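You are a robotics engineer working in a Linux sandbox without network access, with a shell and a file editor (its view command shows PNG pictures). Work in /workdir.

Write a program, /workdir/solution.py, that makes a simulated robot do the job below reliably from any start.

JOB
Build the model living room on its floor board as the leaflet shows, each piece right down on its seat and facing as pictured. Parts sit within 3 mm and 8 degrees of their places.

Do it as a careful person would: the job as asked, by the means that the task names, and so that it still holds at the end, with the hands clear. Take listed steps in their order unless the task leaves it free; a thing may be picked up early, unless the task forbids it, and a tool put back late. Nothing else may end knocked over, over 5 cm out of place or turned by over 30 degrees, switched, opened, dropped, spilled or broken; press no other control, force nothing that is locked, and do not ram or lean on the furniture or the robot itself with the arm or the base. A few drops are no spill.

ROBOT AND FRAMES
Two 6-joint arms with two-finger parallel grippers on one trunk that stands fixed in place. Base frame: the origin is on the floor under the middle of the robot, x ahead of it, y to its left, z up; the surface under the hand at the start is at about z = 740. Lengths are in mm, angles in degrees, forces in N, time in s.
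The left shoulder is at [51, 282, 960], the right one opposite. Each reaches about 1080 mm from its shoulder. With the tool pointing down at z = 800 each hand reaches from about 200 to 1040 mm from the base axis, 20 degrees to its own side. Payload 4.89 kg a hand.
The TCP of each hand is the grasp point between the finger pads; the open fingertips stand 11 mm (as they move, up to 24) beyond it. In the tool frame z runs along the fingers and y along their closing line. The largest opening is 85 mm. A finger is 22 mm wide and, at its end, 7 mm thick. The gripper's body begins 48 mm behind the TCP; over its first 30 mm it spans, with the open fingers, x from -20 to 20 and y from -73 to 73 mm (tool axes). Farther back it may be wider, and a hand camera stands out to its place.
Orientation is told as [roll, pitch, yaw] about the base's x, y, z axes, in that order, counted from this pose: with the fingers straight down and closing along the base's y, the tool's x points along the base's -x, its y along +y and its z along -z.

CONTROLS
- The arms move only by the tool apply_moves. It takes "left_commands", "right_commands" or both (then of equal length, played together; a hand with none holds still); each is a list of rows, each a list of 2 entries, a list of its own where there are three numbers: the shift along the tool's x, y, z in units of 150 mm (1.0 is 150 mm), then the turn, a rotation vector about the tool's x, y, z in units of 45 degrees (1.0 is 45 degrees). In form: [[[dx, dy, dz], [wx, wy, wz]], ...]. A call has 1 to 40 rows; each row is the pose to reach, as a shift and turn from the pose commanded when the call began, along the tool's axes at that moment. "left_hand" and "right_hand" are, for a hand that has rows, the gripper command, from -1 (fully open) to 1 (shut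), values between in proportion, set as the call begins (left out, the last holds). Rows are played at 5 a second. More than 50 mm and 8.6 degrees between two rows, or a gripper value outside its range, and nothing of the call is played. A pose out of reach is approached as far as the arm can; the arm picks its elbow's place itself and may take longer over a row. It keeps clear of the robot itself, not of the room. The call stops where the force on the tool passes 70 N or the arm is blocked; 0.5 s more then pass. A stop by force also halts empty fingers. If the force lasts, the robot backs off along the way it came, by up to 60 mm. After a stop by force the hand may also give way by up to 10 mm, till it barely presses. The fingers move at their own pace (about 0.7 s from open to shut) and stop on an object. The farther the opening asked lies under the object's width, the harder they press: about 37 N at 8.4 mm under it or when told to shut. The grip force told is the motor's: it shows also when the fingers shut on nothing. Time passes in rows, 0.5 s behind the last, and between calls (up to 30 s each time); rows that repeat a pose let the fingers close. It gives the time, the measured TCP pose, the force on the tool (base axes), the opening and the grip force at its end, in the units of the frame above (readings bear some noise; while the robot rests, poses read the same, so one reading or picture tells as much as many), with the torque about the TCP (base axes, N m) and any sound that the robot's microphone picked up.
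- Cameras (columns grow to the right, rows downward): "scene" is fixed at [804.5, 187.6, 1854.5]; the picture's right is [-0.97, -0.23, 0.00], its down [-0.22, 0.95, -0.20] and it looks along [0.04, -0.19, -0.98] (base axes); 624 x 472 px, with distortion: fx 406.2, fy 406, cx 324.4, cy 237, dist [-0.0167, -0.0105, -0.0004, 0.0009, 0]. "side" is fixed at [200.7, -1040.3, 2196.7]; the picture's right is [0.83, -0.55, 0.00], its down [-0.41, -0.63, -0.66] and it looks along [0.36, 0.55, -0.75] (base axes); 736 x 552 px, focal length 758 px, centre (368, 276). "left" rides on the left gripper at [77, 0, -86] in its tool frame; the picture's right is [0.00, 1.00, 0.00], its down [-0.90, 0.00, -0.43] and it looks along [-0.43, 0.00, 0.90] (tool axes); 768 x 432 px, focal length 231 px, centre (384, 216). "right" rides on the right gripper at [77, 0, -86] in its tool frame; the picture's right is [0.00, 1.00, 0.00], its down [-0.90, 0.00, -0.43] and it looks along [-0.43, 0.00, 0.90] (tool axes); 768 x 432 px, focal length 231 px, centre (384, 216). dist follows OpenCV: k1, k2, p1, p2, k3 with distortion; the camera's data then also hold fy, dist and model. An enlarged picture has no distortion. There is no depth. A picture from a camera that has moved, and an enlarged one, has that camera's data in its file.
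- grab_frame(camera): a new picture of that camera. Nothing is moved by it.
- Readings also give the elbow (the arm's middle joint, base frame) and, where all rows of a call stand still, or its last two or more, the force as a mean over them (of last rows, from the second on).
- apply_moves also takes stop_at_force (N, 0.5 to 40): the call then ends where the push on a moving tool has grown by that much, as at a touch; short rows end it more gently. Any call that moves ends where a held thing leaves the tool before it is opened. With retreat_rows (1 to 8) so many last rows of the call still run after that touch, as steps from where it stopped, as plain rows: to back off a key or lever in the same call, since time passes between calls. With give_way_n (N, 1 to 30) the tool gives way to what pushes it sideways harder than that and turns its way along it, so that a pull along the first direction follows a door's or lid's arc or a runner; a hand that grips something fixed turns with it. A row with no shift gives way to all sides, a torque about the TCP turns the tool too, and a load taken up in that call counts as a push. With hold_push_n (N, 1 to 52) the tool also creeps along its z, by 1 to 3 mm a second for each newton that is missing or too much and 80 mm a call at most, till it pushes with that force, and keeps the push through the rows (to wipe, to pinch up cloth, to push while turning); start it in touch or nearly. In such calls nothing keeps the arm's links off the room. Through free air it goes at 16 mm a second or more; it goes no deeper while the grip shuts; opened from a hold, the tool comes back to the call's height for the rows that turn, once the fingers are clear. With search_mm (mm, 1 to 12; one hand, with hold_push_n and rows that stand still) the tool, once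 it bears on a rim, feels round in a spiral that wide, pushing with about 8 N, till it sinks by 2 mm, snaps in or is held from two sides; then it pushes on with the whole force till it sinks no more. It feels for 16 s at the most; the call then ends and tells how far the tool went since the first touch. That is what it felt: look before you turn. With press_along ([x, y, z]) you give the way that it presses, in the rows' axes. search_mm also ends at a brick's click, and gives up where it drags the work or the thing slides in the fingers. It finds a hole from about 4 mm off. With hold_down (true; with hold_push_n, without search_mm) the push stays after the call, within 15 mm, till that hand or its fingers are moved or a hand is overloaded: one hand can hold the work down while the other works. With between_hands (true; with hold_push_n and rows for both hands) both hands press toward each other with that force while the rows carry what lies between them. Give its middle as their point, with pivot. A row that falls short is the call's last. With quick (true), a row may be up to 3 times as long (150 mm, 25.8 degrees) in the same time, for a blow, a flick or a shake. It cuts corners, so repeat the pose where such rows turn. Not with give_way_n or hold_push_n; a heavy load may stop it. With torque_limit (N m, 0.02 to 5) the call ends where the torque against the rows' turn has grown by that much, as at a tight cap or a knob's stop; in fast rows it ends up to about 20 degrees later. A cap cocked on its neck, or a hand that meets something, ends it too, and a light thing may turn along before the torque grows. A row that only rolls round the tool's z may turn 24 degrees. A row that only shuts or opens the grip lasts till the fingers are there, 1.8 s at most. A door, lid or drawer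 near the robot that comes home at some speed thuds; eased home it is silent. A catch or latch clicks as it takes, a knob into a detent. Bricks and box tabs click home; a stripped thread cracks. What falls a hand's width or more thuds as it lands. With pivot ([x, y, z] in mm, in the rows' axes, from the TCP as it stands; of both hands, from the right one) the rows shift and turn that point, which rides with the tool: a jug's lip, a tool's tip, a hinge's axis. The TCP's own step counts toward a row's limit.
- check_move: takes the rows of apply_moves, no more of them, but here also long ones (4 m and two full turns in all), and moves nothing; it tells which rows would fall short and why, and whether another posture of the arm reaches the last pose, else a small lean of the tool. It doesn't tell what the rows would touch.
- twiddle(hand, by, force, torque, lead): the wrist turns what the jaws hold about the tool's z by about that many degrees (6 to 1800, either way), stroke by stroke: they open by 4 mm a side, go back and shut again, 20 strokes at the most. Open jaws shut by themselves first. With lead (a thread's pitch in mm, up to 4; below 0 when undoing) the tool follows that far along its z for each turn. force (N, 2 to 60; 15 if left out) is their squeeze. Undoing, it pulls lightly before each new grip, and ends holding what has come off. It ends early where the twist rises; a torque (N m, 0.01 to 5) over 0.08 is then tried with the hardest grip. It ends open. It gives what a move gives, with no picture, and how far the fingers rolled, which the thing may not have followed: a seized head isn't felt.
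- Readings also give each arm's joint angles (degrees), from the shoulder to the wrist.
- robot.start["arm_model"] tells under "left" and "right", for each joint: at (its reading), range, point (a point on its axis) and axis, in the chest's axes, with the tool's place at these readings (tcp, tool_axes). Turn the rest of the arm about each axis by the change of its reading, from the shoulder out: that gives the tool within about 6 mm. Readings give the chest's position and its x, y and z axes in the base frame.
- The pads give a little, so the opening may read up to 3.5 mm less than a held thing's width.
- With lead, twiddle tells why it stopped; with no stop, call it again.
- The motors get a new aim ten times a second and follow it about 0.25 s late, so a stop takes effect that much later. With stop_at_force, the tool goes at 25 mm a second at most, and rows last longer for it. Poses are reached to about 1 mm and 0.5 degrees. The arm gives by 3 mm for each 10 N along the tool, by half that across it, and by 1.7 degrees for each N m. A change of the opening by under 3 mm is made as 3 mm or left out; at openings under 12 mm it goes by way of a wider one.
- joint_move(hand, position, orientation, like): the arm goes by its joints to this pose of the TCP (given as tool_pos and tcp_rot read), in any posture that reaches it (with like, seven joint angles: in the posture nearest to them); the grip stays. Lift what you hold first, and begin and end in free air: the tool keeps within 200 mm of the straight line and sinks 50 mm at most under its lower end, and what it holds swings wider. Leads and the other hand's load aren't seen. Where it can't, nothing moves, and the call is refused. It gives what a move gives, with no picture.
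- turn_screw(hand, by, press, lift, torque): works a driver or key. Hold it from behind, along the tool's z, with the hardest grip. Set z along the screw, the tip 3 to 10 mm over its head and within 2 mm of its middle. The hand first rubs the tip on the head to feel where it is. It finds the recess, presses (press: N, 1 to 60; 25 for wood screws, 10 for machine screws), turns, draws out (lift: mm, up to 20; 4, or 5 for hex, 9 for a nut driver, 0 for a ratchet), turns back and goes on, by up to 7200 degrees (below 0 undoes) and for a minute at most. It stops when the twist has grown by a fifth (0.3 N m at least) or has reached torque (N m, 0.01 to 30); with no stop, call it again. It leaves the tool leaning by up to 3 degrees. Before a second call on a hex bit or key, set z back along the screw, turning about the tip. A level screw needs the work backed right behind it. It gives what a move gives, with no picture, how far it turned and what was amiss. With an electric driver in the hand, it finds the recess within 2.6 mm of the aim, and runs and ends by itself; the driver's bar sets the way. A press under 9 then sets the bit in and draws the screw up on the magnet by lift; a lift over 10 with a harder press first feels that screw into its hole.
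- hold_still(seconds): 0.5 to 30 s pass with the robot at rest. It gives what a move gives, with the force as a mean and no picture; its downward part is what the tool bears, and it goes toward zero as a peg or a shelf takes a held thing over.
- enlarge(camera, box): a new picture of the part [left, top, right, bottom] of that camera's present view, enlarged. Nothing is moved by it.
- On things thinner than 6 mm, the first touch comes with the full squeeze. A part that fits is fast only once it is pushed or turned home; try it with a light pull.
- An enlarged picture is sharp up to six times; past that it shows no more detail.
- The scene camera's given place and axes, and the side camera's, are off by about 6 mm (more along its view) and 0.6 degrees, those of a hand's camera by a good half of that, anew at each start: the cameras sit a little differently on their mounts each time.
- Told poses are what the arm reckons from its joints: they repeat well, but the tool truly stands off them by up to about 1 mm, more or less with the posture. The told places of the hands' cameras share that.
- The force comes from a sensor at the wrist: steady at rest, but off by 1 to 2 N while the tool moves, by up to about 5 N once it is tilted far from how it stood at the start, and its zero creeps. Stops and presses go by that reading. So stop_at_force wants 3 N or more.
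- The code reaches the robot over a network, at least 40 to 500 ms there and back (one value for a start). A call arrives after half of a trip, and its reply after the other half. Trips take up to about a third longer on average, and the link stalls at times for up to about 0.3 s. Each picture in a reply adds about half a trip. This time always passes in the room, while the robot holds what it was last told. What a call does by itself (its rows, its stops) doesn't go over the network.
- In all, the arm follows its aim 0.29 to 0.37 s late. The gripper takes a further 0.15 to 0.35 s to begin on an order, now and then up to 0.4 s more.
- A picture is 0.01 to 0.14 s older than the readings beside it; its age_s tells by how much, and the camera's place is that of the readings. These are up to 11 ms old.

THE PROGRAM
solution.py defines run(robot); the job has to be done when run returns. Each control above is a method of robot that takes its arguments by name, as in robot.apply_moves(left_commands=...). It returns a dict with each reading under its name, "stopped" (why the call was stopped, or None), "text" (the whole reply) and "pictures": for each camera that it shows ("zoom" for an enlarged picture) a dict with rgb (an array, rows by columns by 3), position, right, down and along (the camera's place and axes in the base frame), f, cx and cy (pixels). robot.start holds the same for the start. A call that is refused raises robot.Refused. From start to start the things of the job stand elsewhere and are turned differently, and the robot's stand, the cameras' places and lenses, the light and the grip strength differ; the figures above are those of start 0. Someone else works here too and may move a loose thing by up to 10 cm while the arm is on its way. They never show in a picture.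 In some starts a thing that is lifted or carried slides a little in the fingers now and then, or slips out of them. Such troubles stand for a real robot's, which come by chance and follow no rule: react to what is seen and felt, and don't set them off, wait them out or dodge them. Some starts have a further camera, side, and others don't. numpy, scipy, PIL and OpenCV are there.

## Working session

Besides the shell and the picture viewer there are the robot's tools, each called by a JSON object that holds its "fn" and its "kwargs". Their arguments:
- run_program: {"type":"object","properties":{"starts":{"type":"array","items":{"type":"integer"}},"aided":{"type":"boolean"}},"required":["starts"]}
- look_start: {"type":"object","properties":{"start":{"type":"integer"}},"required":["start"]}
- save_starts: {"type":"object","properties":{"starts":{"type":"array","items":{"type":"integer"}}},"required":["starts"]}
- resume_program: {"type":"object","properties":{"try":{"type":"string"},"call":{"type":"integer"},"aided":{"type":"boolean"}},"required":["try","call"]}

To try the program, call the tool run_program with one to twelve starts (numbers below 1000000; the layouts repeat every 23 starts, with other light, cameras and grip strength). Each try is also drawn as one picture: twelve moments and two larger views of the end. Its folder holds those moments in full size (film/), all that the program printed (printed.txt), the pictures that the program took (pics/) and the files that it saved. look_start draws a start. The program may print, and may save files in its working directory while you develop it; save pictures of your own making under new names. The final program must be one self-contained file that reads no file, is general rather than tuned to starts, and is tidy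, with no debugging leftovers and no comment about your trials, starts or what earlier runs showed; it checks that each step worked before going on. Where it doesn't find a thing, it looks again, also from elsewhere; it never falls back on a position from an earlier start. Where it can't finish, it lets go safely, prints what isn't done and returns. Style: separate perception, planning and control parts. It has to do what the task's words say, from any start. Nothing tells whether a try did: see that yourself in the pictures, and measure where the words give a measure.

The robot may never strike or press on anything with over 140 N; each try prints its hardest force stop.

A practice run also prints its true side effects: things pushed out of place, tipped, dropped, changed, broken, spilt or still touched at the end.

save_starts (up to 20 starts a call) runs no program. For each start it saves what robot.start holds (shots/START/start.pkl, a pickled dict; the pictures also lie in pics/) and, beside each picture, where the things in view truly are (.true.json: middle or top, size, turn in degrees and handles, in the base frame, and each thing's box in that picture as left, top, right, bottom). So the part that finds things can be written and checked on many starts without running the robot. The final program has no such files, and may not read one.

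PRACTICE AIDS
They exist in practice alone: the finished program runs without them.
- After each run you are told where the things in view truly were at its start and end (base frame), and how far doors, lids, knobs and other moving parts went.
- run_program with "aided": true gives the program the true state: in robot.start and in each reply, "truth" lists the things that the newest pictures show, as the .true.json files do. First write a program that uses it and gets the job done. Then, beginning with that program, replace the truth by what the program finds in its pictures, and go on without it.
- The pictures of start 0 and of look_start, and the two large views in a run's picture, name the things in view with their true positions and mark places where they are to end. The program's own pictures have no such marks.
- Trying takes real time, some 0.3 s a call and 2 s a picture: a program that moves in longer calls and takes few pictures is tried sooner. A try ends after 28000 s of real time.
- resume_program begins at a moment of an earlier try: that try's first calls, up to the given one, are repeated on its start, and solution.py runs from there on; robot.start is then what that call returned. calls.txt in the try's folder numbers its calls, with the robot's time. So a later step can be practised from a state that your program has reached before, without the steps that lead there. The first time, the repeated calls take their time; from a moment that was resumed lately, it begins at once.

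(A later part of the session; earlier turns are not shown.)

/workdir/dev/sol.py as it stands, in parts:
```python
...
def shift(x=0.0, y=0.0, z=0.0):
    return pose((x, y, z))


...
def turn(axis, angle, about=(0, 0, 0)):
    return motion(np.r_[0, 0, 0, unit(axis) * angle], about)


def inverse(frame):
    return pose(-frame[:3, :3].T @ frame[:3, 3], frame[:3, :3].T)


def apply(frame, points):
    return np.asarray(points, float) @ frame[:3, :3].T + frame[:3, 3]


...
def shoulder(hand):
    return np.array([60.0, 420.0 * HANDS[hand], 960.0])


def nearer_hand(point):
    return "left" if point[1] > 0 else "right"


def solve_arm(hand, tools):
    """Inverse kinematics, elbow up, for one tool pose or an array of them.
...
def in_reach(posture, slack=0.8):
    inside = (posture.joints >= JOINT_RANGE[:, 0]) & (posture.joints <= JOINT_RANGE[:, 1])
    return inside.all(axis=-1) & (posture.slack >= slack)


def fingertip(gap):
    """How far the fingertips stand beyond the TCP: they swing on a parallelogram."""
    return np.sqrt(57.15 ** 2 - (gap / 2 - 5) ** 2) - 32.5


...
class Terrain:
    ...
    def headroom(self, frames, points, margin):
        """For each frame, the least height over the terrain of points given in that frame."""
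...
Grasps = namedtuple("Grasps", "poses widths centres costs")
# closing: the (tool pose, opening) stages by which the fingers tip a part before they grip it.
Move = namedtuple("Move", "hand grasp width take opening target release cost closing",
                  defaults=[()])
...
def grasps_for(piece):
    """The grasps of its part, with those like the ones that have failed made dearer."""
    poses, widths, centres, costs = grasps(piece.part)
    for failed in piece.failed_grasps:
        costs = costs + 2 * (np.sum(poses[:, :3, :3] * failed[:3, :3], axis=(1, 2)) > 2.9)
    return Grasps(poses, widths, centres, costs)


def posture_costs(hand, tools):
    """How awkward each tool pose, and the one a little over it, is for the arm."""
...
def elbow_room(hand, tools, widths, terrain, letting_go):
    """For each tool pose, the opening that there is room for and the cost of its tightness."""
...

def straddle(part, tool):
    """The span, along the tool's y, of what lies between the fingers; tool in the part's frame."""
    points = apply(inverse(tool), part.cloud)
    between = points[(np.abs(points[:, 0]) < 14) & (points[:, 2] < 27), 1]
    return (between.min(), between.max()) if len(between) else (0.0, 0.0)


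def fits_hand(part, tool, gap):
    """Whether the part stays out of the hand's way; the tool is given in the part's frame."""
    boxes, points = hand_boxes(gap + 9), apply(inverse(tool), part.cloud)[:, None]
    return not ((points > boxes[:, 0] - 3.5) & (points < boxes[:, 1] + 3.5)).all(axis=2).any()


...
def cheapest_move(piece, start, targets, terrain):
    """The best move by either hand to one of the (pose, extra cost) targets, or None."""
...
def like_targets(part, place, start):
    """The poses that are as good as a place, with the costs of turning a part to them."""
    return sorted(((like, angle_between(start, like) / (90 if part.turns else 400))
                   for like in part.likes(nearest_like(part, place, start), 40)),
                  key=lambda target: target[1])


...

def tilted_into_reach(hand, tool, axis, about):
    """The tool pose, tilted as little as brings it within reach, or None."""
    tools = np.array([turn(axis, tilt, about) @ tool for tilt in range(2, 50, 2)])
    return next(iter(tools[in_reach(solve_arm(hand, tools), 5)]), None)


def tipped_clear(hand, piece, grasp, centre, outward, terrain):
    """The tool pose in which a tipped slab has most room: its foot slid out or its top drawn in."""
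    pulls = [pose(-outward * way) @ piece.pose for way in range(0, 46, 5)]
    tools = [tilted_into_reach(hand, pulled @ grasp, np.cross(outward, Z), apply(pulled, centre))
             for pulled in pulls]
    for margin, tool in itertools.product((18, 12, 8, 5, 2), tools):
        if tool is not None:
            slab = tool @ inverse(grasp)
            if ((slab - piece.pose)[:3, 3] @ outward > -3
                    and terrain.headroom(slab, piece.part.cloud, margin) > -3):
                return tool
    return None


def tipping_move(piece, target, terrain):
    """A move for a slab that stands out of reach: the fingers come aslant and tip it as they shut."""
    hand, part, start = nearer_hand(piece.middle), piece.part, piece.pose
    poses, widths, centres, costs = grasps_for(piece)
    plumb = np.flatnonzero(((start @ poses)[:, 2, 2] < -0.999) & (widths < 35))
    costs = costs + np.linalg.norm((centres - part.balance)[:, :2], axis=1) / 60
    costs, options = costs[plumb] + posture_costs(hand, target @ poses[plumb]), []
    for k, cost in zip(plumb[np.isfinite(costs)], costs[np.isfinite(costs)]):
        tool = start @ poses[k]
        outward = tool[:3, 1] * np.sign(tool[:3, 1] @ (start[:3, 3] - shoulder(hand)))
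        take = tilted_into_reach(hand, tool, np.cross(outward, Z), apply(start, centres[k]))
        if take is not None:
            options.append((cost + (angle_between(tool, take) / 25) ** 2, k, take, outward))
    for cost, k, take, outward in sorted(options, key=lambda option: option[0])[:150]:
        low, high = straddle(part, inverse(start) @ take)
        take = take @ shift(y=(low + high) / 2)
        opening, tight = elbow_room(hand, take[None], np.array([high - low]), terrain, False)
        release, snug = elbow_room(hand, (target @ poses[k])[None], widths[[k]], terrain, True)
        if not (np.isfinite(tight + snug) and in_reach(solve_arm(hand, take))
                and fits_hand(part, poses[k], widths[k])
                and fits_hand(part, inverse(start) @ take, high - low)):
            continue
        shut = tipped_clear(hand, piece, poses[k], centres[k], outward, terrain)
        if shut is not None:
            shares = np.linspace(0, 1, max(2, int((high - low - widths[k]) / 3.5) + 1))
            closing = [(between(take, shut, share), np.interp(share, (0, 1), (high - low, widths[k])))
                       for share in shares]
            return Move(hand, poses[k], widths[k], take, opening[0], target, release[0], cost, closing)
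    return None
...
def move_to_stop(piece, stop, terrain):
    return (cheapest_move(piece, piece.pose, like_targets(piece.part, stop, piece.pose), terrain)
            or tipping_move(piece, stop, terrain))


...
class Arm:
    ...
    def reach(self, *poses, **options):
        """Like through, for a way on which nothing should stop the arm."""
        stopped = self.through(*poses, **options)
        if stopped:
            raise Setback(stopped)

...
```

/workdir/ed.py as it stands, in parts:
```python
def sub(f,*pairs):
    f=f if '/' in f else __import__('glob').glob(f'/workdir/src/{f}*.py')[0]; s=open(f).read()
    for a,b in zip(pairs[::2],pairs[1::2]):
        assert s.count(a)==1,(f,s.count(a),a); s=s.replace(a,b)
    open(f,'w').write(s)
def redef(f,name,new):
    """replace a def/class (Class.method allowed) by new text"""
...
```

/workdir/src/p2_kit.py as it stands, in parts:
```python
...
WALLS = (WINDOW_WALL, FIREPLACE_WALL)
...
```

```bash
cd /workdir && cat src/p6*.py; cat dev/trace.py; cat ed.py build.py
```

```text
# ======================================================================================
# Control
# ======================================================================================

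HOME_WITHIN = 2.4


class Setback(Exception):
    """A step didn't go as planned."""


class Arm:
    """One arm: its readings, what it holds, and its moves."""

    def __init__(self, robot, hand):
        self.robot, self.hand = robot, hand
        self.bias, self.load = np.zeros(6), None
        self.home = shift(420, 480 * HANDS[hand], 1050) @ TOOL_DOWN
        self.note(robot.start)

    def note(self, reply):
        def reading(name):
            return reply[f"{self.hand}_{name}"]

        axes = Rotation.from_euler("xyz", reading("tcp_rot"), degrees=True).as_matrix()
        self.told = pose(reading("tool_pos"), axes) @ TOOL_DOWN
        self.gap, self.force = reading("finger_gap"), np.array(reading("contact_force"))

    def stands_at(self, tool):
        """Takes note of where the tool really is at the present readings."""
        self.bias = np.r_[(tool - self.told)[:3, 3], turn_between(self.told, tool)]

    @property
    def tool(self):
        return motion(self.bias, self.told[:3, 3]) @ self.told

    def follow(self, path, gap=None, **options):
        """Moves through the poses; tells why the robot stopped short, if it did."""
        if gap is not None:
            options[f"{self.hand}_hand"] = float(np.clip(1 - 2 * gap / FULL_GAP, -1, 1))
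        for first in range(0, len(path), 40):
            steps = inverse(self.tool) @ np.array(path[first:first + 40])
            rows = [[(step[:3, 3] / 150).tolist(), (turn_between(np.eye(4), step) / 45).tolist()]
                    for step in steps]
            reply = self.robot.apply_moves(**{f"{self.hand}_commands": rows}, **options)
            self.note(reply)
            if reply["stopped"]:
                return reply["stopped"]
        return None

    def through(self, *poses, step=25.0, **options):
        """Moves in straight lines and comes to rest."""
        path = [row for a, b in itertools.pairwise([self.tool, *poses]) for row in line(a, b, step, 5)]
        return self.follow(path + path[-1:], **options)

    def reach(self, *poses, **options):
        """Like through, for a way on which nothing should stop the arm."""
        stopped = self.through(*poses, **options)
        if stopped:
            raise Setback(stopped)

    def set_gap(self, gap):
        self.follow([self.tool] * 3, gap)

    @property
    def empty(self):
        return self.gap < 1.5

    def over(self, target, height):
        """The tool pose that holds the load at a height over its target."""
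        return shift(z=height) @ target @ inverse(self.load.pose)

    def height_over(self, target):
        if self.empty:
            raise Setback("it has slipped out of the fingers")
        return (self.tool @ self.load.pose - target)[2, 3]


class Worker:
    """Looks at, picks up and puts down single pieces."""

    def __init__(self, robot):
        self.room = Room()
        self.eyes = Eyes(robot, self.room)
        self.arms = {hand: Arm(robot, hand) for hand in HANDS}

    # ---- Getting about

    def go(self, arm, goal, gap=None):
        if distance(arm.tool, goal) < 6 and angle_between(arm.tool, goal) < 4:
            return arm.reach(goal, gap=gap)
        terrain = Terrain(self.room, arm.load and arm.load.piece)
        path = route(arm.hand, arm.tool, goal, gap or arm.gap, arm.load, terrain)
        if path is None:
            raise Setback("there is no clear way")
        stopped = arm.follow(path + path[-1:], gap)
        if stopped:
            raise Setback(stopped)

    def park(self, arm):
        if distance(arm.tool, arm.home) > 20:
            self.go(arm, arm.home, FULL_GAP)

    def use(self, hand):
        """The arm, with the other one out of its way."""
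        for other in self.arms.values():
            if other.hand != hand:
                self.park(other)
        return self.arms[hand]

    def back_off(self, arm, distance=45.0):
        """Draws the empty hand back along its fingers and on till it is in the open."""
        arm.through(stand_off(arm.hand, arm.tool, arm.gap, Terrain(self.room), distance))

    # ---- Looking

    def find_board(self):
        room = self.room
        for arm in self.arms.values():
            self.park(arm)
        for camera in self.fixed_cameras():
            view = self.eyes.overview(camera)
            board = search(BOARD, [np.eye(4)], view, room.ground(8))
            if board.quality > CONVINCING:
                room.board.pose = board.pose
                room.leaflet.pose = find_leaflet(room, view)
                return camera, view
        raise Setback("the floor board isn't to be seen")

    def fixed_cameras(self):
        return [camera for camera in ("scene", "side") if camera in self.eyes.lenses]

    def get_bearings(self):
        """Finds the board, calibrates the cameras on it, and finds the pieces."""
        room, shots = self.room, []
        camera, overview = self.find_board()
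        for hand, side in HANDS.items():
            arm = self.use(hand)
            for azimuth, lean, spin in ((0, 22, 0), (85, 38, 20), (10, 28, 165)):
                self.go(arm, aimed(room.board.middle + (-20, 30, 0), -side * azimuth, lean,
                                   -side * spin, 290, 8), FULL_GAP)
                view = self.eyes.middling(arm)
                shots.append((hand, view, fit_board(room, view, 27)))
        shots = [shot for shot in shots if shot[2].support > 0.5]
        if any(sum(shot[0] == hand for shot in shots) < 2 for hand in HANDS):
            raise Setback("the hands' cameras don't show the board")
        self.eyes.calibrate(shots)
        self.eyes.align(camera, overview)
        room.leaflet.pose = find_leaflet(room, overview)
        find_lost(room, overview)

    def survey(self):
        """Checks all pieces from the fixed cameras and looks for the lost ones."""
        for arm in self.arms.values():
            self.park(arm)
        for number, camera in enumerate(self.fixed_cameras()):
            view = self.eyes.overview(camera)
            if number == 0:
                recheck(self.room, view, self.room.pieces)
            else:
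                self.eyes.align(camera, view)
            find_lost(self.room, view)
            if all(piece.pose is not None for piece in self.room.pieces):
                return

    def hunt(self, piece):
        """Looks for a lost piece, at last with the hands' cameras from several places."""
        self.survey()
        for (hand, side), aside, azimuth in itertools.product(HANDS.items(), (330, 60), (0, 50)):
            if piece.pose is None:
                arm = self.use(hand)
                self.go(arm, aimed(self.room.board.middle + side * aside * Y, -side * azimuth,
                                   30, 0, 420), FULL_GAP)
                find_lost(self.room, self.eyes.wide(arm))
        if piece.pose is None:
            raise Setback("it isn't to be seen")

    def look_at(self, piece):
        """Goes to where a hand's camera sees a piece well; gives a wide and a close view."""
        arm = self.use(nearer_hand(piece.middle))
        azimuths = [heading(piece.middle - shoulder(arm.hand))]
        if piece.part.marks:
            azimuths = [heading(side * piece.pose[:3, 1]) for side in (1, -1)]
        place = next(viewpoints(arm.hand, arm.tool, piece, self.room, azimuths), None)
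        if place is None:
            raise Setback("there is no place to see it from")
        self.go(arm, place, FULL_GAP)
        wide = self.eyes.wide(arm)
        return wide, self.eyes.close(arm, wide, piece.corners, 20)

    def inspect(self, piece, wide, close):
        """Measures a loose piece and its neighbours in views from close by."""
        room, part = self.room, piece.part
        recheck(room, wide, [other for other in room.loose()
                             if 0 < distance(other.pose, piece.pose) < 220])
        sighting = find_near(part, piece.pose, close, room.blinds(piece))
        if sighting.quality < CONVINCING_NEARBY:
            piece.pose = None
            raise Setback("it isn't where it was")
        piece.pose = right_way_round(part, level(piece.pose, sighting.pose), [close],
                                     room.blinds(piece))

    def check_seated(self, piece, seat, wide, close):
        """Whether the views show a piece right down on its seat; if so, that is noted."""
        room, part = self.room, piece.part
        place = nearest_like(part, room.seat_pose(seat), piece.pose)
        if distance(piece.pose, place) > 8 or angle_between(piece.pose, place) > 15:
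            return False
        correction = board_correction(room, wide)
        fit = fit_part(part, inverse(correction) @ place, [close], (1, 1, 1.5, 1.5, 1.5, 2),
                       others=room.blinds(piece))
        found = correction @ fit.pose
        place = nearest_like(part, place, found)
        if fit.support > 0.6 and distance(found, place) < 2.2 and angle_between(found, place) < 5:
            piece.pose, piece.seat = place, seat
        return piece.seat is seat

    def measure_load(self, arm, exactly):
        """The held piece's pose as the hand's camera shows it; exactly: taken against the board."""
        piece, others = arm.load.piece, self.room.blinds(arm.load.piece)
        wide = self.eyes.wide(arm)
        fit = find_held(piece.part, arm.tool @ arm.load.pose, arm.tool @ shift(z=10), wide, others)
        piece.pose = fit.pose
        if exactly:
            close = self.eyes.close(arm, wide, piece.corners, 6)
            fit = find_held(piece.part, fit.pose, arm.tool @ shift(z=10), close, others)
            piece.pose = fit.pose
        if fit.support < 0.45:
            raise Setback("it doesn't show between the fingers")
        arm.load = arm.load._replace(pose=inverse(arm.tool) @ fit.pose)
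        if exactly:
            arm.stands_at(board_correction(self.room, wide) @ arm.tool)
        return arm.tool @ arm.load.pose

    # ---- Handling

    def pick_up(self, arm, piece, move):
        room, part = self.room, piece.part
        ready = stand_off(arm.hand, move.take, move.opening, Terrain(room), 30)
        self.go(arm, ready, move.opening)
        close = self.eyes.close(arm, self.eyes.wide(arm), piece.corners, 12)
        sighting = find_near(part, piece.pose, close, room.blinds(piece), (6, 24))
        drift = level(piece.pose, sighting.pose) @ inverse(piece.pose)
        if (sighting.quality < 0.8 * CONVINCING_NEARBY
                or np.linalg.norm(apply(drift, piece.middle) - piece.middle) > 4):
            piece.pose = None
            raise Setback("it has been moved")
        piece.failed_grasps.append(move.grasp)
        nudge = pose(apply(drift, move.take[:3, 3]) - move.take[:3, 3])
        if arm.through(*(drawn_in(arm.hand, nudge @ tool, 1) for tool in (ready, move.take)),
                       step=5, stop_at_force=5):
            arm.through(ready)
            piece.pose = None
            raise Setback("the fingers met something on their way to it")
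        for tool, gap in move.closing:
            arm.through(drawn_in(arm.hand, nudge @ tool, 1), step=3, stop_at_force=12)
            arm.set_gap(gap + 3)
        arm.set_gap(0)
        if not -5 < arm.gap - move.width < 4:
            arm.set_gap(move.opening)
            arm.through(ready)
            piece.pose = None
            raise Setback("the fingers didn't shut on it")
        piece.failed_grasps.pop()
        arm.load = Load(piece, inverse(move.grasp), move.width)
        arm.reach(drawn_in(arm.hand, shift(z=HOVER) @ arm.tool, 2), step=9)
        self.measure_load(arm, False)

    def line_up(self, arm, target):
        """Brings the load over its target till the pictures agree; gives the target as aimed at."""
        piece = arm.load.piece
        self.go(arm, gate(arm.hand, arm.over(target, 0), arm.gap, arm.load,
                          Terrain(self.room, piece)))
        for _ in range(4):
            held = self.measure_load(arm, True)
            aim = within_reach(arm.hand, arm.load, nearest_like(piece.part, target, held))
            if aim is None:
                raise Setback("it can't be put down as it is held")
            hover = arm.over(aim, HOVER)
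            if distance(hover, arm.tool) < 4 and angle_between(hover, arm.tool) < 3:
                break
            above = arm.over(aim, max(HOVER, (held - aim)[2, 3]))
            arm.reach(drawn_in(arm.hand, above, 1), hover, step=5, stop_at_force=6)
        return aim

    def lower(self, arm, target, force):
        """Lowers the load till it bears; tells how high over its target it stopped."""
        arm.through(arm.over(target, 12), arm.over(target, -8), step=2, stop_at_force=force)
        return arm.height_over(target)

    def feel_for_seat(self, arm, target):
        """Rubs the load round on what it bears on till it drops in; tells how high it ends."""
        arm.follow([arm.tool] * 2, hold_push_n=16, search_mm=4,
                   press_along=(-Z @ arm.tool[:3, :3]).tolist())
        return arm.height_over(target)

    def let_go(self, arm, place, opening):
        arm.load.piece.pose, arm.load = place, None
        arm.set_gap(opening)
        self.back_off(arm)

    def set_down(self, arm, move):
        """Puts the load on the table, to take it anew."""
        target = self.line_up(arm, move.target)
        self.lower(arm, target, 4)
        self.let_go(arm, nearest_like(arm.load.piece.part, move.target, target), move.release)

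    def mount(self, arm, move, seat):
        """Puts the load on its seat and looks whether it sits there."""
        piece = arm.load.piece
        for number in range(3):
            target = self.line_up(arm, move.target)
            if (self.lower(arm, target, 12) < HOME_WITHIN
                    or number > 0 and self.feel_for_seat(arm, target) < HOME_WITHIN):
                break
            arm.reach(drawn_in(arm.hand, shift(z=HOVER - 5) @ arm.tool, 1), step=6)
        else:
            piece.failed_grasps.append(move.grasp)
            raise Setback("it won't go down on its seat")
        self.let_go(arm, nearest_like(piece.part, self.room.seat_pose(seat), target), move.release)
        wide = self.eyes.wide(arm)
        return self.check_seated(piece, seat, wide, self.eyes.close(arm, wide, piece.corners, 10))

    def put_aside(self, arm):
        """Sets the load down on the table by feel."""
        target = landing(arm.hand, arm.load, self.room)
        if target is None:
            raise Setback("there is no place to put it down")
        self.go(arm, drawn_in(arm.hand, arm.over(target, 45), 2))
        self.lower(arm, target, 4)
        self.let_go(arm, target, min(arm.load.width + 25, FULL_GAP))

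    def recover(self):
        """Gets the hands empty and into the open after a setback."""
        for arm in self.arms.values():
            if arm.load or not in_the_open(arm.hand, arm.tool, arm.gap, None, Terrain(self.room), 30):
                arm.through(drawn_in(arm.hand, shift(z=40) @ arm.tool, 3), step=10)
            if arm.load and arm.empty:
                arm.load.piece.pose, arm.load = None, None
            if arm.load:
                self.put_aside(arm)
# ---- development tracing ----
import pickle as _pk, time as _tm, traceback as _tb
np.set_printoptions(precision=1,suppress=True,linewidth=200,floatmode='fixed')
_S={'n':0,'calls':0,'log':[],'w':None,'truth':{},'last':None}
def _rel(A,B):
    return np.r_[(B-A)[:3,3],turn_between(A,B)]
def _loc(A,B):
    D=inverse(A)@B; return np.r_[D[:3,3],turn_between(np.eye(4),D)]
class _Robot:
    def __init__(s,r): s.r=r; s.start=r.start; s.Refused=r.Refused
    def __getattr__(s,k):
        def call(**kw):
            _S['calls']+=1; rep=getattr(s.r,k)(**kw)
            for p in rep.get('pictures',{}).values(): _S['n']+=1; p['n']=_S['n']
            if rep.get('stopped'): print('   stop:',rep['stopped'][:110]) if 'as much as was asked' not in rep['stopped'] else 0
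            if k not in('enlarge','grab_frame'):
                _S['last']=rep
                for l in rep['text'].split('\n'):
                    if any(w in l.lower() for w in('sound','heard','short','thud','click','search','felt')): print('   text:',l[:200])
            _S['log'].append(('call',k,kw,{a:b for a,b in rep.items() if a!='pictures'}))
            return rep
        return call
_vi=View.__init__
def _vinit(s,picture,camera,screens=()): _vi(s,picture,camera,screens); s.n=picture.get('n',_S['n'])
View.__init__=_vinit
def _note(kind,part,F,view,**kw):
    w=_S['w']; _S['log'].append(('fit',kind,part.name,F,view.n,view.camera.copy(),dict(kw,things=[(t.part.name,t.pose) for t in w.room.things()],arms={h:(a.tool,a.gap) for h,a in w.arms.items()})))
def _wrap(owner,name,after=None,before=None):
    f=owner[name] if isinstance(owner,dict) else getattr(owner,name)
    def g(*a,**k):
        if before: before(*a,**k)
        r=f(*a,**k)
        if after: after(r,*a,**k)
        return r
    owner.__setitem__(name,g) if isinstance(owner,dict) else setattr(owner,name,g)
_G=globals()
def _plan(r,piece,seat,room,*a,**k):
    m,fin=r; p=piece
    if m is None: return print('   no plan',piece.pose[:3,3],piece.pose[2,:3])
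    a,b=solve_arm(m.hand,m.take),solve_arm(m.hand,m.target@m.grasp); tip=apply(m.grasp,fingertip(m.width)*Z)
    print(f'   plan {p.pose[:2,3]} {"" if fin else "VIA "+str(m.target[:2,3])} {m.hand[0]} w{m.width:.0f} o{m.opening:.0f}/{m.release:.0f} tilt{np.degrees(np.arccos(np.clip(-m.grasp[2,2],-1,1))):.0f} tip{tip} skew{angle_between(m.take,p.pose@m.grasp):.0f} lean{np.degrees(np.arccos(min(1,m.target[2,2]))):.0f} sl{a.slack:.0f}/{b.slack:.0f} c{m.cost:.1f}')
_wrap(_G,'plan',_plan)
_wrap(_G,'attempt',before=lambda w,seat,n:print(f'== {seat.part.name} #{n} call {_S["calls"]} t {_S["last"]["time_s"]:.0f} real {_tm.time()-_S["t0"]:.0f}'))
def _near(r,part,guess,view,*a,**k):
    _note('near',part,r.pose,view,guess=guess); print(f'   near p{view.n} {part.name} q{r.quality:.2f} sh{r.share:.2f}',_rel(guess,r.pose)[[0,1,5]])
_wrap(_G,'find_near',_near)
def _held(r,part,guess,pinch,view,*a,**k):
    _note('held',part,r.pose,view,guess=guess,pinch=pinch); print(f'   held p{view.n} s{r.support:.2f} len{r.seen:.0f}',_loc(pinch,r.pose@inverse(guess)@pinch),'gap',[a.gap for a in _S['w'].arms.values() if a.load])
_wrap(_G,'find_held',_held)
_wrap(_G,'fit_part',lambda r,*a,**k:_S.__setitem__('fit',r))
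def _bc(r,room,view): _S['bc']=r; _S['bcn']=view.n; _note('board',BOARD,_S['fit'].pose,view); print(f'   board s{_S["fit"].support:.2f} len{_S["fit"].seen:.0f}',_rel(room.board.pose,r@room.board.pose)[:3])
_wrap(_G,'board_correction',_bc)
_wrap(Worker,'lower',lambda r,w,arm,target,*a,**k:print(f'   lower {r:.1f} off',_rel(target,arm.tool@arm.load.pose),'F',arm.force))
_wrap(Worker,'feel_for_seat',lambda r,w,arm,target,*a,**k:print(f'   FEEL {r:.1f} off',_rel(target,arm.tool@arm.load.pose),'F',arm.force))
def _cs(r,w,piece,seat,wide,close):
    if _S.pop('bcn',None)!=wide.n: return
    f=_S['fit']; _note('seat',piece.part,f.pose,close); F=_S['bc']@f.pose; print(f'   SEATED {r} p{close.n} s{f.support:.2f} len{f.seen:.0f}',_rel(nearest_like(piece.part,w.room.seat_pose(seat),F),F))
_wrap(Worker,'check_seated',_cs)
def _cal(r,e,shots): print('cal',[round(float(s[2].support),2) for s in shots],*[_loc(np.eye(4),e.mount_error[h]) for h in HANDS],e.arm_error['left'],_loc(np.eye(4),e.room.board.pose),f'pads {_S["fit"].support:.2f}')
_wrap(Eyes,'calibrate',_cal)
def _search(r,part,rests,view,*a,**k):
    if r.pose is not None: _note('search',part,r.pose,view)
    if r.quality<.62 or _S['calls']>45: print(f'   search {part.name} x{len(rests)} q{r.quality:.2f}',*(() if r.pose is None else (r.pose[:3,3],r.pose[2,:3])))
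_wrap(_G,'search',_search)
_wrap(Worker,'__init__',lambda r,w,robot:_S.__setitem__('w',w))
_run=run
def run(robot):
    _S['t0']=_tm.time()
    try: _run(_Robot(robot))
    except Exception: print(_tb.format_exc())
    print('end calls',_S['calls'],'pics',_S['n'],'t',_S['last']['time_s'],'real',round(_tm.time()-_S['t0']),'cpu',round(_tm.process_time()))
    _pk.dump(_S['log'],open('log.pkl','wb'))
_out=open('trace.txt','w')
def print(*a,**k):
    import builtins; builtins.print(*a,**k,file=_out,flush=True)
    if a and not str(a[0]).startswith(('  ','==','cal')): builtins.print(*a,**k)
def sub(f,*pairs):
    f=f if '/' in f else __import__('glob').glob(f'/workdir/src/{f}*.py')[0]; s=open(f).read()
    for a,b in zip(pairs[::2],pairs[1::2]):
        assert s.count(a)==1,(f,s.count(a),a); s=s.replace(a,b)
    open(f,'w').write(s)
def redef(f,name,new):
    """replace a def/class (Class.method allowed) by new text"""
    import ast
    f=__import__('glob').glob(f'/workdir/src/{f}*.py')[0]; s=open(f).read(); body=ast.parse(s).body
    for n in name.split('.'): node=[x for x in body if getattr(x,'name',0)==n][0]; body=node.body
    L=s.split('\n'); a=min([node.lineno]+[d.lineno for d in node.decorator_list])-1; b=node.end_lineno
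    if not new.strip():
        while b<len(L)-1 and not L[b].strip(): b+=1
    L[a:b]=new.strip('\n').split('\n') if new.strip() else []; open(f,'w').write('\n'.join(L))
import glob,sys
def text(): return ''.join(open(f).read() for f in sorted(glob.glob('/workdir/src/p*.py')))
if __name__=='__main__':
    t=text(); open('/workdir/dev/sol.py','w').write(t)
    if len(sys.argv)>1:
        open('/workdir/solution.py','w').write(t+''.join('\n'+open(f).read() for f in sys.argv[1:] if f!='final'))
```

```bash
cd /workdir && cat dev/calls.py dev/sec.sh dev/odd.py; for s in 24 29 32 40 44; do echo "--- $s"; sh dev/sec.sh 11_$s "lamp shade" 1; done
```

```text
from rv import *
def calls(r): return [e for e in rlog(r) if e[0]=='call']
if __name__=='__main__':
  C=calls(sys.argv[1])
  for i in range(int(sys.argv[2]),int(sys.argv[3])):
    _,k,kw,rep=C[i]
    if k!='apply_moves': continue
    h='left' if 'left_commands' in kw else 'right'; g=kw.get(h+'_hand')
    print(i+1,h[0],len(kw[h+'_commands']),'' if g is None else f'cmd{(1-g)*42.5:.0f}','gap',rep[h+'_finger_gap'],'G',rep[h+'_grip_force'],'F',np.round(rep[h+'_contact_force']),np.round(rep[h+'_tool_pos']),(rep['stopped'] or '')[30:60])
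#!/bin/bash
# sec.sh run_start pattern [count]: sections of a trace
f=$(printf "/workdir/runs/%03d_start%s/trace.txt" ${1%_*} ${1#*_})
awk -v p="$2" -v n=${3:-1} '/^==/{on=($0~p); if(on)k++; if(k>n)exit} on' $f | cut -c1-150
import sys,re,glob
for f in sorted(g for a in sys.argv[1:] for g in glob.glob(f'/workdir/runs/{int(a):03d}_*/trace.txt')):
    head=''; print('##',f.split('/')[-2])
    for l in open(f):
        l=l.rstrip()
        if l.startswith('=='): head=l[3:].split(' call')[0]; continue
        n=[float(x) for x in re.findall(r'-?\d+\.\d+',l)]; k=l.split()[0] if l.split() else ''
        odd={'held':lambda:n[0]<.75 or max(map(abs,n[1:7]))>2,'lower':lambda:abs(n[0])>1.7,'SEATED':lambda:'False' in l or n[0]<.75 or max(map(abs,n[1:4]))>1.5,
             'board':lambda:max(map(abs,n[1:4]))>1.7,'near':lambda:False,'FEEL':lambda:True,'stop:':lambda:True,'text:':lambda:True}.get(k,lambda:False)()
        if odd: print(' ',head,'|',re.sub(' +',' ',l.strip())[:100])
--- 24
== lamp shade #0 call 433 t 801 real 1220
   near p207 lamp shade q0.99 sh1.00 [-1.3 -0.5 -0.0]
   plan [ 884.0 -368.6]  r w35 o53/46 tilt25 tip[2.8 1.0 8.5] skew0 lean0 sl193/28 c1.1
   near p209 lamp shade q0.98 sh1.00 [-0.4 -0.0 -0.0]
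   held p210 s0.97 len158 [ 0.5 -0.1 -0.2 -0.3 -0.3  0.3] gap [34.0]
   held p211 s0.93 len158 [-0.1  0.0  0.1 -0.2  0.1  0.2] gap [34.0]
   held p212 s0.99 len158 [ 0.1 -0.1  0.2  0.3 -0.0 -0.1] gap [34.0]
   board s1.00 len282 [0.1 0.7 0.3]
   lower -0.4 off [ 0.6  0.2 -0.4  0.2 -0.5 -0.0] F [1.3 0.4 0.3]
   board s0.87 len398 [-0.1  0.6  0.3]
   SEATED True p214 s0.99 len202 [-0.2 -0.3  0.2  0.2 -0.2 -0.0]
--- 29
== lamp shade #0 call 469 t 913 real 1080
   near p235 lamp shade q1.00 sh1.00 [ 0.6 -0.5  0.0]
   plan [ 905.0 -396.9]  r w35 o53/46 tilt25 tip[2.8 1.0 8.5] skew0 lean0 sl171/28 c1.1
   near p237 lamp shade q0.98 sh1.00 [ 0.2 -0.3  0.0]
   held p238 s0.99 len138 [-0.0 -0.1  0.1  0.0  0.1  0.0] gap [33.2]
   held p239 s0.99 len138 [-0.1  0.0  0.2 -0.1  0.0  0.0] gap [33.2]
   held p240 s1.00 len139 [ 0.0  0.0 -0.0  0.1 -0.1 -0.1] gap [33.2]
   board s1.00 len268 [-0.0  0.7  0.2]
   lower 1.0 off [-0.3 -0.1  1.0 -0.0 -0.2 -0.1] F [ 0.1 -0.6  0.3]
   board s1.00 len278 [-0.1  0.4  0.1]
   SEATED True p242 s0.99 len202 [-0.3 -0.1  0.5  0.1 -0.0  0.0]
The model is built.
end calls 499 pics 252 t 954.4 real 1146 cpu 148
--- 32
== lamp shade #0 call 439 t 700 real 958
   near p213 lamp shade q0.99 sh1.00 [0.1 0.0 0.0]
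   plan [ 906.6 -454.0]  r w35 o53/46 tilt25 tip[2.8 1.0 8.5] skew0 lean0 sl172/27 c1.1
   near p215 lamp shade q0.99 sh1.00 [ 0.1 -0.1  0.0]
   held p216 s0.99 len160 [ 0.5 -0.0  0.2  0.1  0.2 -0.0] gap [34.0]
   held p217 s0.96 len160 [-0.1  0.0  0.1 -0.0  0.0  0.0] gap [34.0]
   held p218 s1.00 len161 [-0.0 -0.1  0.2  0.0 -0.1 -0.1] gap [34.0]
   board s1.00 len252 [ 0.1 -0.1 -0.1]
   lower 0.6 off [ 0.0  0.1  0.6  0.0 -0.3 -0.0] F [ 0.6 -0.2  0.6]
   board s0.99 len275 [ 0.1 -0.2 -0.2]
   SEATED True p220 s0.99 len202 [-0.3 -0.0  0.8  0.1 -0.0  0.0]
The model is built.
end calls 470 pics 230 t 738.6 real 1006 cpu 139
--- 40
== lamp shade #0 call 460 t 891 real 1548
   near p270 lamp shade q0.99 sh1.00 [-1.1  0.4  0.0]
   plan [ 959.3 -471.6]  r w35 o53/46 tilt25 tip[2.3 1.9 8.5] skew0 lean0 sl110/27 c1.1
   near p272 lamp shade q0.99 sh1.00 [ 0.3 -0.6 -0.0]
   text: heard: crash
lamp shade: the fingers didn't shut on it
   search lamp shade x1 q0.64 [ 850.8 -107.0  758.8] [ 0.0 -0.0  1.0]
--- 44
== lamp shade #0 call 393 t 664 real 909
   near p189 lamp shade q0.98 sh1.00 [-0.5  0.1  0.0]
   plan [ 833.4 -378.8]  r w35 o53/46 tilt40 tip[ 4.6  3.9 11.5] skew0 lean0 sl270/21 c2.1
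   near p191 lamp shade q0.97 sh1.00 [-0.5 -0.5 -0.0]
   text: heard: crash
lamp shade: the fingers didn't shut on it
   search lamp shade x1 q0.66 [851.1  -7.9 760.1] [-0.0  0.0  1.0]
```

```bash
cd /workdir && cat dev/pl.py dev/regs.py; cat tmp/regs.txt
```

```text
from dv import *
def room_of(s):
    r=Room(); r.leaflet.pose,sh,r.board.pose=pickle.load(open('/workdir/dev/leaf.pkl','rb'))[s%23]; T=tposes(s)+[(LAMP_SHADE,sh)]
    for p in r.pieces:
        for i,(q,F) in enumerate(T):
            if q is p.part: p.pose=T.pop(i)[1]; break
    return r
def desc(m,p):
    a,b=solve_arm(m.hand,m.take),solve_arm(m.hand,m.target@m.grasp); tip=apply(m.grasp,fingertip(m.width)*Z)
    return f'{m.hand[0]} w{m.width:.0f} o{m.opening:.0f}/{m.release:.0f} tilt{np.degrees(np.arccos(-m.grasp[2,2])):.0f} tip{tip.round(1)} skew{angle_between(m.take,p.pose@m.grasp):.0f} lean{np.degrees(np.arccos(min(1,m.target[2,2]))):.0f} sl{a.slack:.0f}/{b.slack:.0f} j6 {a.joints[5]:.0f}/{b.joints[5]:.0f} c{m.cost:.1f}'+(f' pull{distance(m.take,m.closing[-1][0]):.0f}' if m.closing else '')
if __name__=='__main__':
  V='-v' in sys.argv
  if V:
    for p in PARTS.values(): t=time.time(); print(p.name,len(grasps(p).costs),len(p.rests()),len(p.cloud),round(time.time()-t,1),end='; ')
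  for s in [int(a) for a in sys.argv[1:] if a!='-v']:
    r=room_of(s); t0=time.time(); out=''
    for seat in sum(STEPS,[]):
        p=min((p for p in r.pieces if p.part is seat.part and p.seat is None and p.pose is not None),key=lambda p:distance(p.pose,r.seat_pose(seat)),default=None)
        if p is None:
            p=next(p for p in r.pieces if p.part is seat.part and p.seat is None); p.pose=r.seat_pose(seat); p.seat=seat; continue
        for k in range(5):
            t=time.time(); m,fin=plan(p,r.seat_pose(seat),r)
            if m is None:
                b=in_the_way(p,r.seat_pose(seat) if fin else p.pose,r); m=b and clearing_move(b,r)
                if not m: out+=f'\n  {p.part.name} NO PLAN {fin} {p.pose[:2,3]} {b and b.part.name}'; break
                out+=f'\n  {p.part.name} CLEAR {b.part.name} {m.target[:2,3].round()} {desc(m,b)} {time.time()-t:.0f}s'; b.pose=m.target; continue
            ro=route(m.hand,drawn_in(m.hand,shift(z=HOVER)@m.take,1),gate(m.hand,m.target@m.grasp,m.width,Load(p,inverse(m.grasp),m.width),Terrain(r,p)),m.width,Load(p,inverse(m.grasp),m.width),Terrain(r,p))
            if V or not fin or ro is None or (m.cost>5 and p.part not in WALLS): out+=f'\n  {p.part.name} {"" if fin else m.target[:2,3].round()} {desc(m,p)} rows {ro and len(ro)} {time.time()-t:.0f}s'
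            p.pose=m.target
            if fin: break
        p.pose=r.seat_pose(seat); p.seat=seat
    print('start',s,f'{time.time()-t0:.0f}s',out,flush=True)
from rv import *
# scene search: quality at the true place against the best false one
for r in sys.argv[1:]:
    s=int(r.split('_')[1])%23; v,room=overview(r); T=tposes(s); out=r; t0=time.time()
    for p in room.pieces: p.pose=None
    b=search(BOARD,[np.eye(4)],v,room.ground(8)*[1,1,0]+740*Z); out+=f' board {b.quality:.2f}'
    g=room.ground(3); g=g[v.contains(g)]
    for part in sorted({p for p,_ in T},key=lambda p:-p.radius):
        Fs=[F for p,F in T if p is part]; d=np.min([np.linalg.norm(g[:,:2]-F[:2,3],axis=1) for F in Fs],axis=0)
        o=room.blinds()+[(p.solids,F) for p,F in T if p.radius>part.radius]; t=time.time()
        a=search(part,[np.eye(4)],v,g[d<40],o); f=search(part,[np.eye(4)],v,g[d>part.radius*1.6],o+[(part.solids,F) for F in Fs])
        h=search(part,part.falls(),v,g[d>part.radius*1.6],room.blinds()+[(p.solids,F) for p,F in T])
        out+=f' {part.name[:2]+part.name[-2:]} {100*a.quality:.0f}'+(f'/{100*f.quality:.0f}/{100*h.quality:.0f}' if max(f.quality,h.quality)>.15 else '')+(f'({time.time()-t:.0f}s)' if time.time()-t>8 else '')
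    print(out,f'{time.time()-t0:.0f}s',flush=True)
```

```bash
cd /workdir/dev && python3 calls.py 11_40 462 478; echo; python3 calls.py 11_44 395 410; echo; python3 calls.py 11_29 471 492; echo;  python3 calls.py 11_24 435 450; grep -i -n "broke\|side eff" ../runs/011_start*/printed.txt | head; ls ../runs/011_start40
```

```text
464 r 11 cmd53 gap 53.0 G 0.1 F [-0.  1.  1.] [ 942. -482.  797.] 
467 r 8  gap 53.0 G 0.0 F [1. 1. 1.] [ 953. -475.  769.] 
468 r 3 cmd0 gap 26.5 G 41.8 F [-0.  1.  0.] [ 952. -476.  770.] 
469 r 3 cmd53 gap 53.4 G 0.0 F [0. 1. 0.] [ 952. -476.  770.] 
470 r 3  gap 53.4 G 0.0 F [0. 1. 0.] [ 942. -481.  798.] 
471 r 16 cmd85 gap 85.0 G 0.1 F [ 2. -1.  0.] [ 418. -481. 1050.] 

398 r 6 cmd53 gap 53.2 G 0.1 F [-0. -2. -2.] [ 813. -397.  793.] 
401 r 8  gap 53.2 G 0.1 F [-1. -2. -2.] [ 826. -385.  771.] 
402 r 3 cmd0 gap 27.3 G 41.8 F [-1. -2.  0.] [ 826. -385.  772.] 
403 r 3 cmd53 gap 53.2 G 0.0 F [-0. -2. -2.] [ 826. -385.  770.] 
404 r 3  gap 53.2 G 0.1 F [ 0. -1. -3.] [ 812. -396.  794.] 
405 r 13 cmd85 gap 85.0 G 0.1 F [ 0. -1. -1.] [ 421. -480. 1052.] 

473 r 5 cmd53 gap 53.2 G 0.1 F [ 0. -0. -1.] [ 889. -408.  797.] 
476 r 9  gap 53.2 G 0.0 F [ 0. -1. -1.] [ 900. -402.  770.] 
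477 r 3 cmd0 gap 33.2 G 25.5 F [ 0. -1. -1.] [ 900. -402.  770.] 
478 r 3  gap 33.2 G 26.1 F [-0. -1. -1.] [ 900. -402.  788.] 
480 r 23  gap 33.2 G 25.9 F [ 0. -0. -1.] [912.  76. 894.] 
483 r 14  gap 33.2 G 25.6 F [ 0. -1.  0.] [913.  75. 878.] : the force on the tool change
484 r 3 cmd46 gap 46.4 G 0.1 F [ 0. -1. -1.] [913.  75. 878.] 
485 r 3  gap 46.4 G 0.0 F [ 0. -1. -2.] [897.  65. 919.] 
488 r 5  gap 46.4 G 0.1 F [ 0. -1. -1.] [897.  65. 958.] 
489 r 24 cmd85 gap 85.3 G 0.1 F [0. 0. 1.] [ 420. -481. 1052.] 

437 r 5 cmd53 gap 53.2 G 0.0 F [ 1.  0. -0.] [ 867. -379.  798.] 
440 r 9  gap 53.2 G 0.0 F [ 1.  0. -1.] [ 879. -373.  770.] 
441 r 3 cmd0 gap 34.0 G 24.6 F [ 1.  0. -0.] [ 879. -373.  770.] 
442 r 3  gap 34.0 G 24.8 F [ 1.  0. -2.] [ 879. -373.  788.] 
444 r 22  gap 34.0 G 24.8 F [ 1.  0. -1.] [915.  76. 898.] 
447 r 15  gap 34.0 G 24.8 F [1. 0. 0.] [915.  75. 878.] : the force on the tool change
448 r 3 cmd46 gap 45.9 G 0.0 F [ 2.  1. -1.] [915.  75. 878.] 
449 r 3  gap 45.9 G 0.0 F [ 1.  0. -1.] [899.  65. 919.] 
calls.txt
film
film.png
log.pkl
pics
printed.txt
solution.py
trace.txt
```

```bash
cd /workdir && cat > tmp/e1.py <<'EOF'
from ed import *
redef('p5','tilted_into_reach','')
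redef('p5','tipped_clear','''
def astride(grasp, width, depth, skew):
    """A grasp of a slab's top, skewed with both fingertips over the edge, and the span it takes."""
    side, sin, cos = np.sign(skew), abs(np.sin(np.radians(skew))), np.cos(np.radians(skew))
    deep = max(depth, (8 + width * sin) / cos)
    span = width * cos + deep * sin
    skewed = shift(z=deep - depth) @ turn(X, skew, (0, side * width / 2, fingertip(width)))
    return grasp @ skewed @ shift(y=side * (width - span) / 2), span


def tipping_stages(hand, piece, grasp, width, terrain):
    """The (tool pose, span)s by which the fingers draw a slab's top in till they lie flat on it."""
    tool = piece.pose @ grasp
    side = np.sign(tool[:3, 1] @ (shoulder(hand) - tool[:3, 3]))
    depth = piece.part.size[2] - grasp[2, 3] + fingertip(width)
    near_edge = apply(tool, (0, side * width / 2, grasp[2, 3]))
    skewed, spans = zip(*(astride(grasp, width, depth, side * skew) for skew in range(0, 46, 2)))
    stages = []
    for lean in range(0, 31, 2):
        slab = turn(tool[:3, 0], side * lean, near_edge) @ piece.pose
        reached = np.flatnonzero(in_reach(solve_arm(hand, slab @ np.array(skewed)), 4))
        if not len(reached) or terrain.headroom(slab, piece.part.cloud, 3) < -1:
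            break
        stages.append((slab @ skewed[reached[0]], spans[reached[0]]))
        if reached[0] == 0:
            return stages
    return []
''')
redef('p5','tipping_move','''
def tipping_move(piece, target, terrain):
    """A move for a wall that stands out of reach: the fingers come aslant and tip it into reach."""
    hand, part, start = nearer_hand(piece.middle), piece.part, piece.pose
    poses, widths, centres, costs = grasps_for(piece)
    plumb = np.flatnonzero((start @ poses)[:, 2, 2] < -0.999)
    costs = (costs[plumb] + np.linalg.norm((centres[plumb] - part.balance)[:, :2], axis=1) / 60
             + posture_costs(hand, target @ poses[plumb])
             + (solve_arm(hand, start @ poses[plumb]).slack / 90) ** 2)
    for cost, k in sorted(zip(costs, plumb))[:150]:
        stages = tipping_stages(hand, piece, poses[k], widths[k], terrain)
        if not stages:
            continue
        take, span = stages[0]
        opening, tight = elbow_room(hand, take[None], np.array([span]), terrain, False)
        release, snug = elbow_room(hand, (target @ poses[k])[None], widths[[k]], terrain, True)
        if (np.isfinite(cost + tight + snug) and fits_hand(part, poses[k], widths[k])
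                and fits_hand(part, inverse(start) @ take, span, 1.5)):
            return Move(hand, poses[k], widths[k], take, opening[0], target, release[0], cost, stages)
    return None
''')
sub('p5','''def fits_hand(part, tool, gap):''','''def fits_hand(part, tool, gap, margin=3.5):''',
'''    return not ((points > boxes[:, 0] - 3.5) & (points < boxes[:, 1] + 3.5)).all(axis=2).any()''',
'''    return not ((points > boxes[:, 0] - margin) & (points < boxes[:, 1] + margin)).all(axis=2).any()''',
'''# closing: the (tool pose, opening) stages by which the fingers tip a part before they grip it.
Move = namedtuple("Move", "hand grasp width take opening target release cost closing",''',
'''# tipping: the (tool pose, span) stages by which the fingers tip a part before they grip it.
Move = namedtuple("Move", "hand grasp width take opening target release cost tipping",''',
'''    return (cheapest_move(piece, piece.pose, like_targets(piece.part, stop, piece.pose), terrain)
            or tipping_move(piece, stop, terrain))''',
'''    move = cheapest_move(piece, piece.pose, like_targets(piece.part, stop, piece.pose), terrain)
    return tipping_move(piece, stop, terrain) if move is None and piece.part in WALLS else move''')
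redef('p5','straddle','')
EOF
python3 tmp/e1.py 2>&1 || PYTHONPATH=. python3 tmp/e1.py; python3 build.py; sed -i "s/(f' pull{distance(m.take,m.closing\[-1\]\[0\]):.0f}' if m.closing else '')/(f' pull{distance(m.take,m.tipping[-1][0]):.0f} span{m.tipping[0][1]:.0f} n{len(m.tipping)}' if m.tipping else '')/" dev/pl.py; cat tmp/regs.txt; cd dev; timeout 500 python3 pl.py 0 1 2 3 4 5 6 7 2>&1 | cut -c1-190
```

```text
11_40 board 0.81 will 49/45/56(94s) fill 73/23/23(44s) sose 74/10/29(12s) sird 90 sock 94/20/22 cole 99(20s) land 43 arir 79 seon 92/18/52 tree 67/16/0 trnk 88 sorm 89/0/38 sile 78 pofe 58 178s
start 0 42s 
  seat cushion [658. 283.] l w59 o77/70 tilt5 tip[ -0.  -10.5   3.4] skew0 lean0 sl13/350 j6 19/0 c3.7 rows 17 6s
  sofa back [868. 373.] l w14 o32/25 tilt0 tip[ 0.   0.  10.4] skew0 lean0 sl35/117 j6 61/84 c0.6 rows 4 3s
  fireplace wall [ 748. -407.] r w20 o46/31 tilt0 tip[24.   0.  93.3] skew30 lean0 sl5/226 j6 107/78 c2.4 pull36 span28 n12 rows 15 3s
  window wall [868. 283.] l w20 o47/31 tilt0 tip[-12.    0.   87.3] skew24 lean0 sl9/98 j6 -81/-91 c1.5 pull25 span29 n9 rows 7 3s
start 1 26s 
  seat cushion [776. 223.] l w59 o77/70 tilt0 tip[-0.  -0.   3.4] skew0 lean0 sl97/185 j6 -18/-40 c2.4 rows 3 7s
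  seat cushion  r w42 o60/50 tilt5 tip[19.5  0.   3.4] skew0 lean0 sl6/36 j6 -12/-78 c5.6 rows 12 2s
  seat cushion [866. 223.] l w59 o77/70 tilt0 tip[-0.  -0.   3.4] skew0 lean0 sl42/97 j6 3/4 c2.1 rows 2 4s
  sofa back CLEAR window wall [806. 283.] l w20 o47/31 tilt0 tip[-12.    0.   87.3] skew22 lean0 sl11/159 j6 -84/-91 c1.3 pull26 span29 n9 1s
  sofa back NO PLAN False [986. 221.] None
  fireplace wall [ 866. -527.] r w20 o45/31 tilt0 tip[ 0.   0.  93.3] skew26 lean0 sl10/102 j6 64/73 c1.7 pull29 span27 n10 rows 8 1s
start 2 29s 
  seat cushion [688. 224.] l w59 o77/70 tilt0 tip[-0.  -0.   3.4] skew0 lean0 sl99/271 j6 -23/6 c2.5 rows 6 15s
  fireplace wall [ 688. -406.] r w20 o45/31 tilt0 tip[ 0.   0.  93.3] skew26 lean0 sl5/285 j6 85/79 c2.0 pull29 span27 n10 rows 18 1s
  window wall [868. 284.] l w20 o45/31 tilt0 tip[-12.    0.   87.3] skew18 lean0 sl11/98 j6 -97/-91 c1.1 pull19 span27 n7 rows 6 1s
start 3 25s 
  seat cushion CLEAR window wall [656. 257.] l w20 o46/31 tilt0 tip[-12.    0.   87.3] skew20 lean0 sl12/299 j6 -94/-88 c1.2 pull23 span28 n8 2s
  seat cushion CLEAR sofa arm [626.  47.] l w58 o76/69 tilt0 tip[0.  0.  3.9] skew0 lean0 sl64/251 j6 99/112 c0.6 2s
  seat cushion NO PLAN False [969. 153.] None
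  sideboard CLEAR fireplace wall [ 626. -343.] r w20 o43/31 tilt0 tip[ 0.   0.  93.3] skew16 lean0 sl8/341 j6 84/84 c1.1 pull20 span25 n7 7s
start 4 25s 
  seat cushion [651. 194.] l w59 o77/70 tilt0 tip[-0.  -0.   3.4] skew0 lean0 sl31/296 j6 6/9 c2.2 rows 12 4s
  sofa back CLEAR window wall [771. 284.] l w20 o46/31 tilt0 tip[-12.    0.   87.3] skew20 lean0 sl8/193 j6 -84/-91 c1.3 pull23 span28 n8 6s
  fireplace wall NO PLAN False [1118.4  -382.88] None
start 5 18s 
  seat cushion [683. 220.] l w59 o77/70 tilt0 tip[-0.  -4.5  3.4] skew0 lean0 sl16/279 j6 20/6 c2.5 rows 14 3s
  fireplace wall [ 743. -440.] r w20 o44/31 tilt0 tip[ 0.   0.  93.3] skew20 lean0 sl5/230 j6 86/77 c1.4 pull23 span26 n8 rows 15 1s
  window wall [863. 280.] l w20 o45/31 tilt0 tip[12.   0.  87.3] skew18 lean0 sl12/98 j6 80/91 c1.1 pull19 span27 n7 rows 6 1s
start 6 21s 
  seat cushion [745. 225.] l w59 o77/70 tilt0 tip[-0.  -0.   3.4] skew0 lean0 sl116/216 j6 2/5 c2.2 rows 4 5s
  seat cushion [745. 225.] l w59 o77/70 tilt0 tip[-0.  -0.   3.4] skew0 lean0 sl38/216 j6 11/5 c2.2 rows 7 4s
  sofa back CLEAR window wall [775. 285.] l w20 o48/31 tilt0 tip[12.   0.  87.3] skew28 lean0 sl8/185 j6 72/91 c2.0 pull32 span30 n11 1s
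  sofa back NO PLAN False [975. 246.] None
start 7 35s 
  seat cushion [805. 194.] l w59 o77/70 tilt0 tip[-0.  -0.   3.4] skew0 lean0 sl131/149 j6 -27/-38 c2.3 rows 2 7s
  seat cushion  r w42 o60/50 tilt5 tip[19.5  0.   3.4] skew0 lean0 sl3/36 j6 -14/-78 c6.6 rows 11 2s
  seat cushion [865. 224.] l w59 o77/70 tilt0 tip[-0.  -0.   3.4] skew0 lean0 sl43/99 j6 4/4 c2.1 rows 2 3s
  sofa back CLEAR window wall [775. 314.] l w20 o45/31 tilt0 tip[-12.    0.   87.3] skew18 lean0 sl10/194 j6 -86/-93 c1.1 pull19 span27 n7 6s
  sideboard CLEAR fireplace wall [ 805. -376.] r w20 o43/31 tilt0 tip[ 0.   0.  93.3] skew16 lean0 sl6/168 j6 87/83 c1.1 pull20 span25 n7 6s
```

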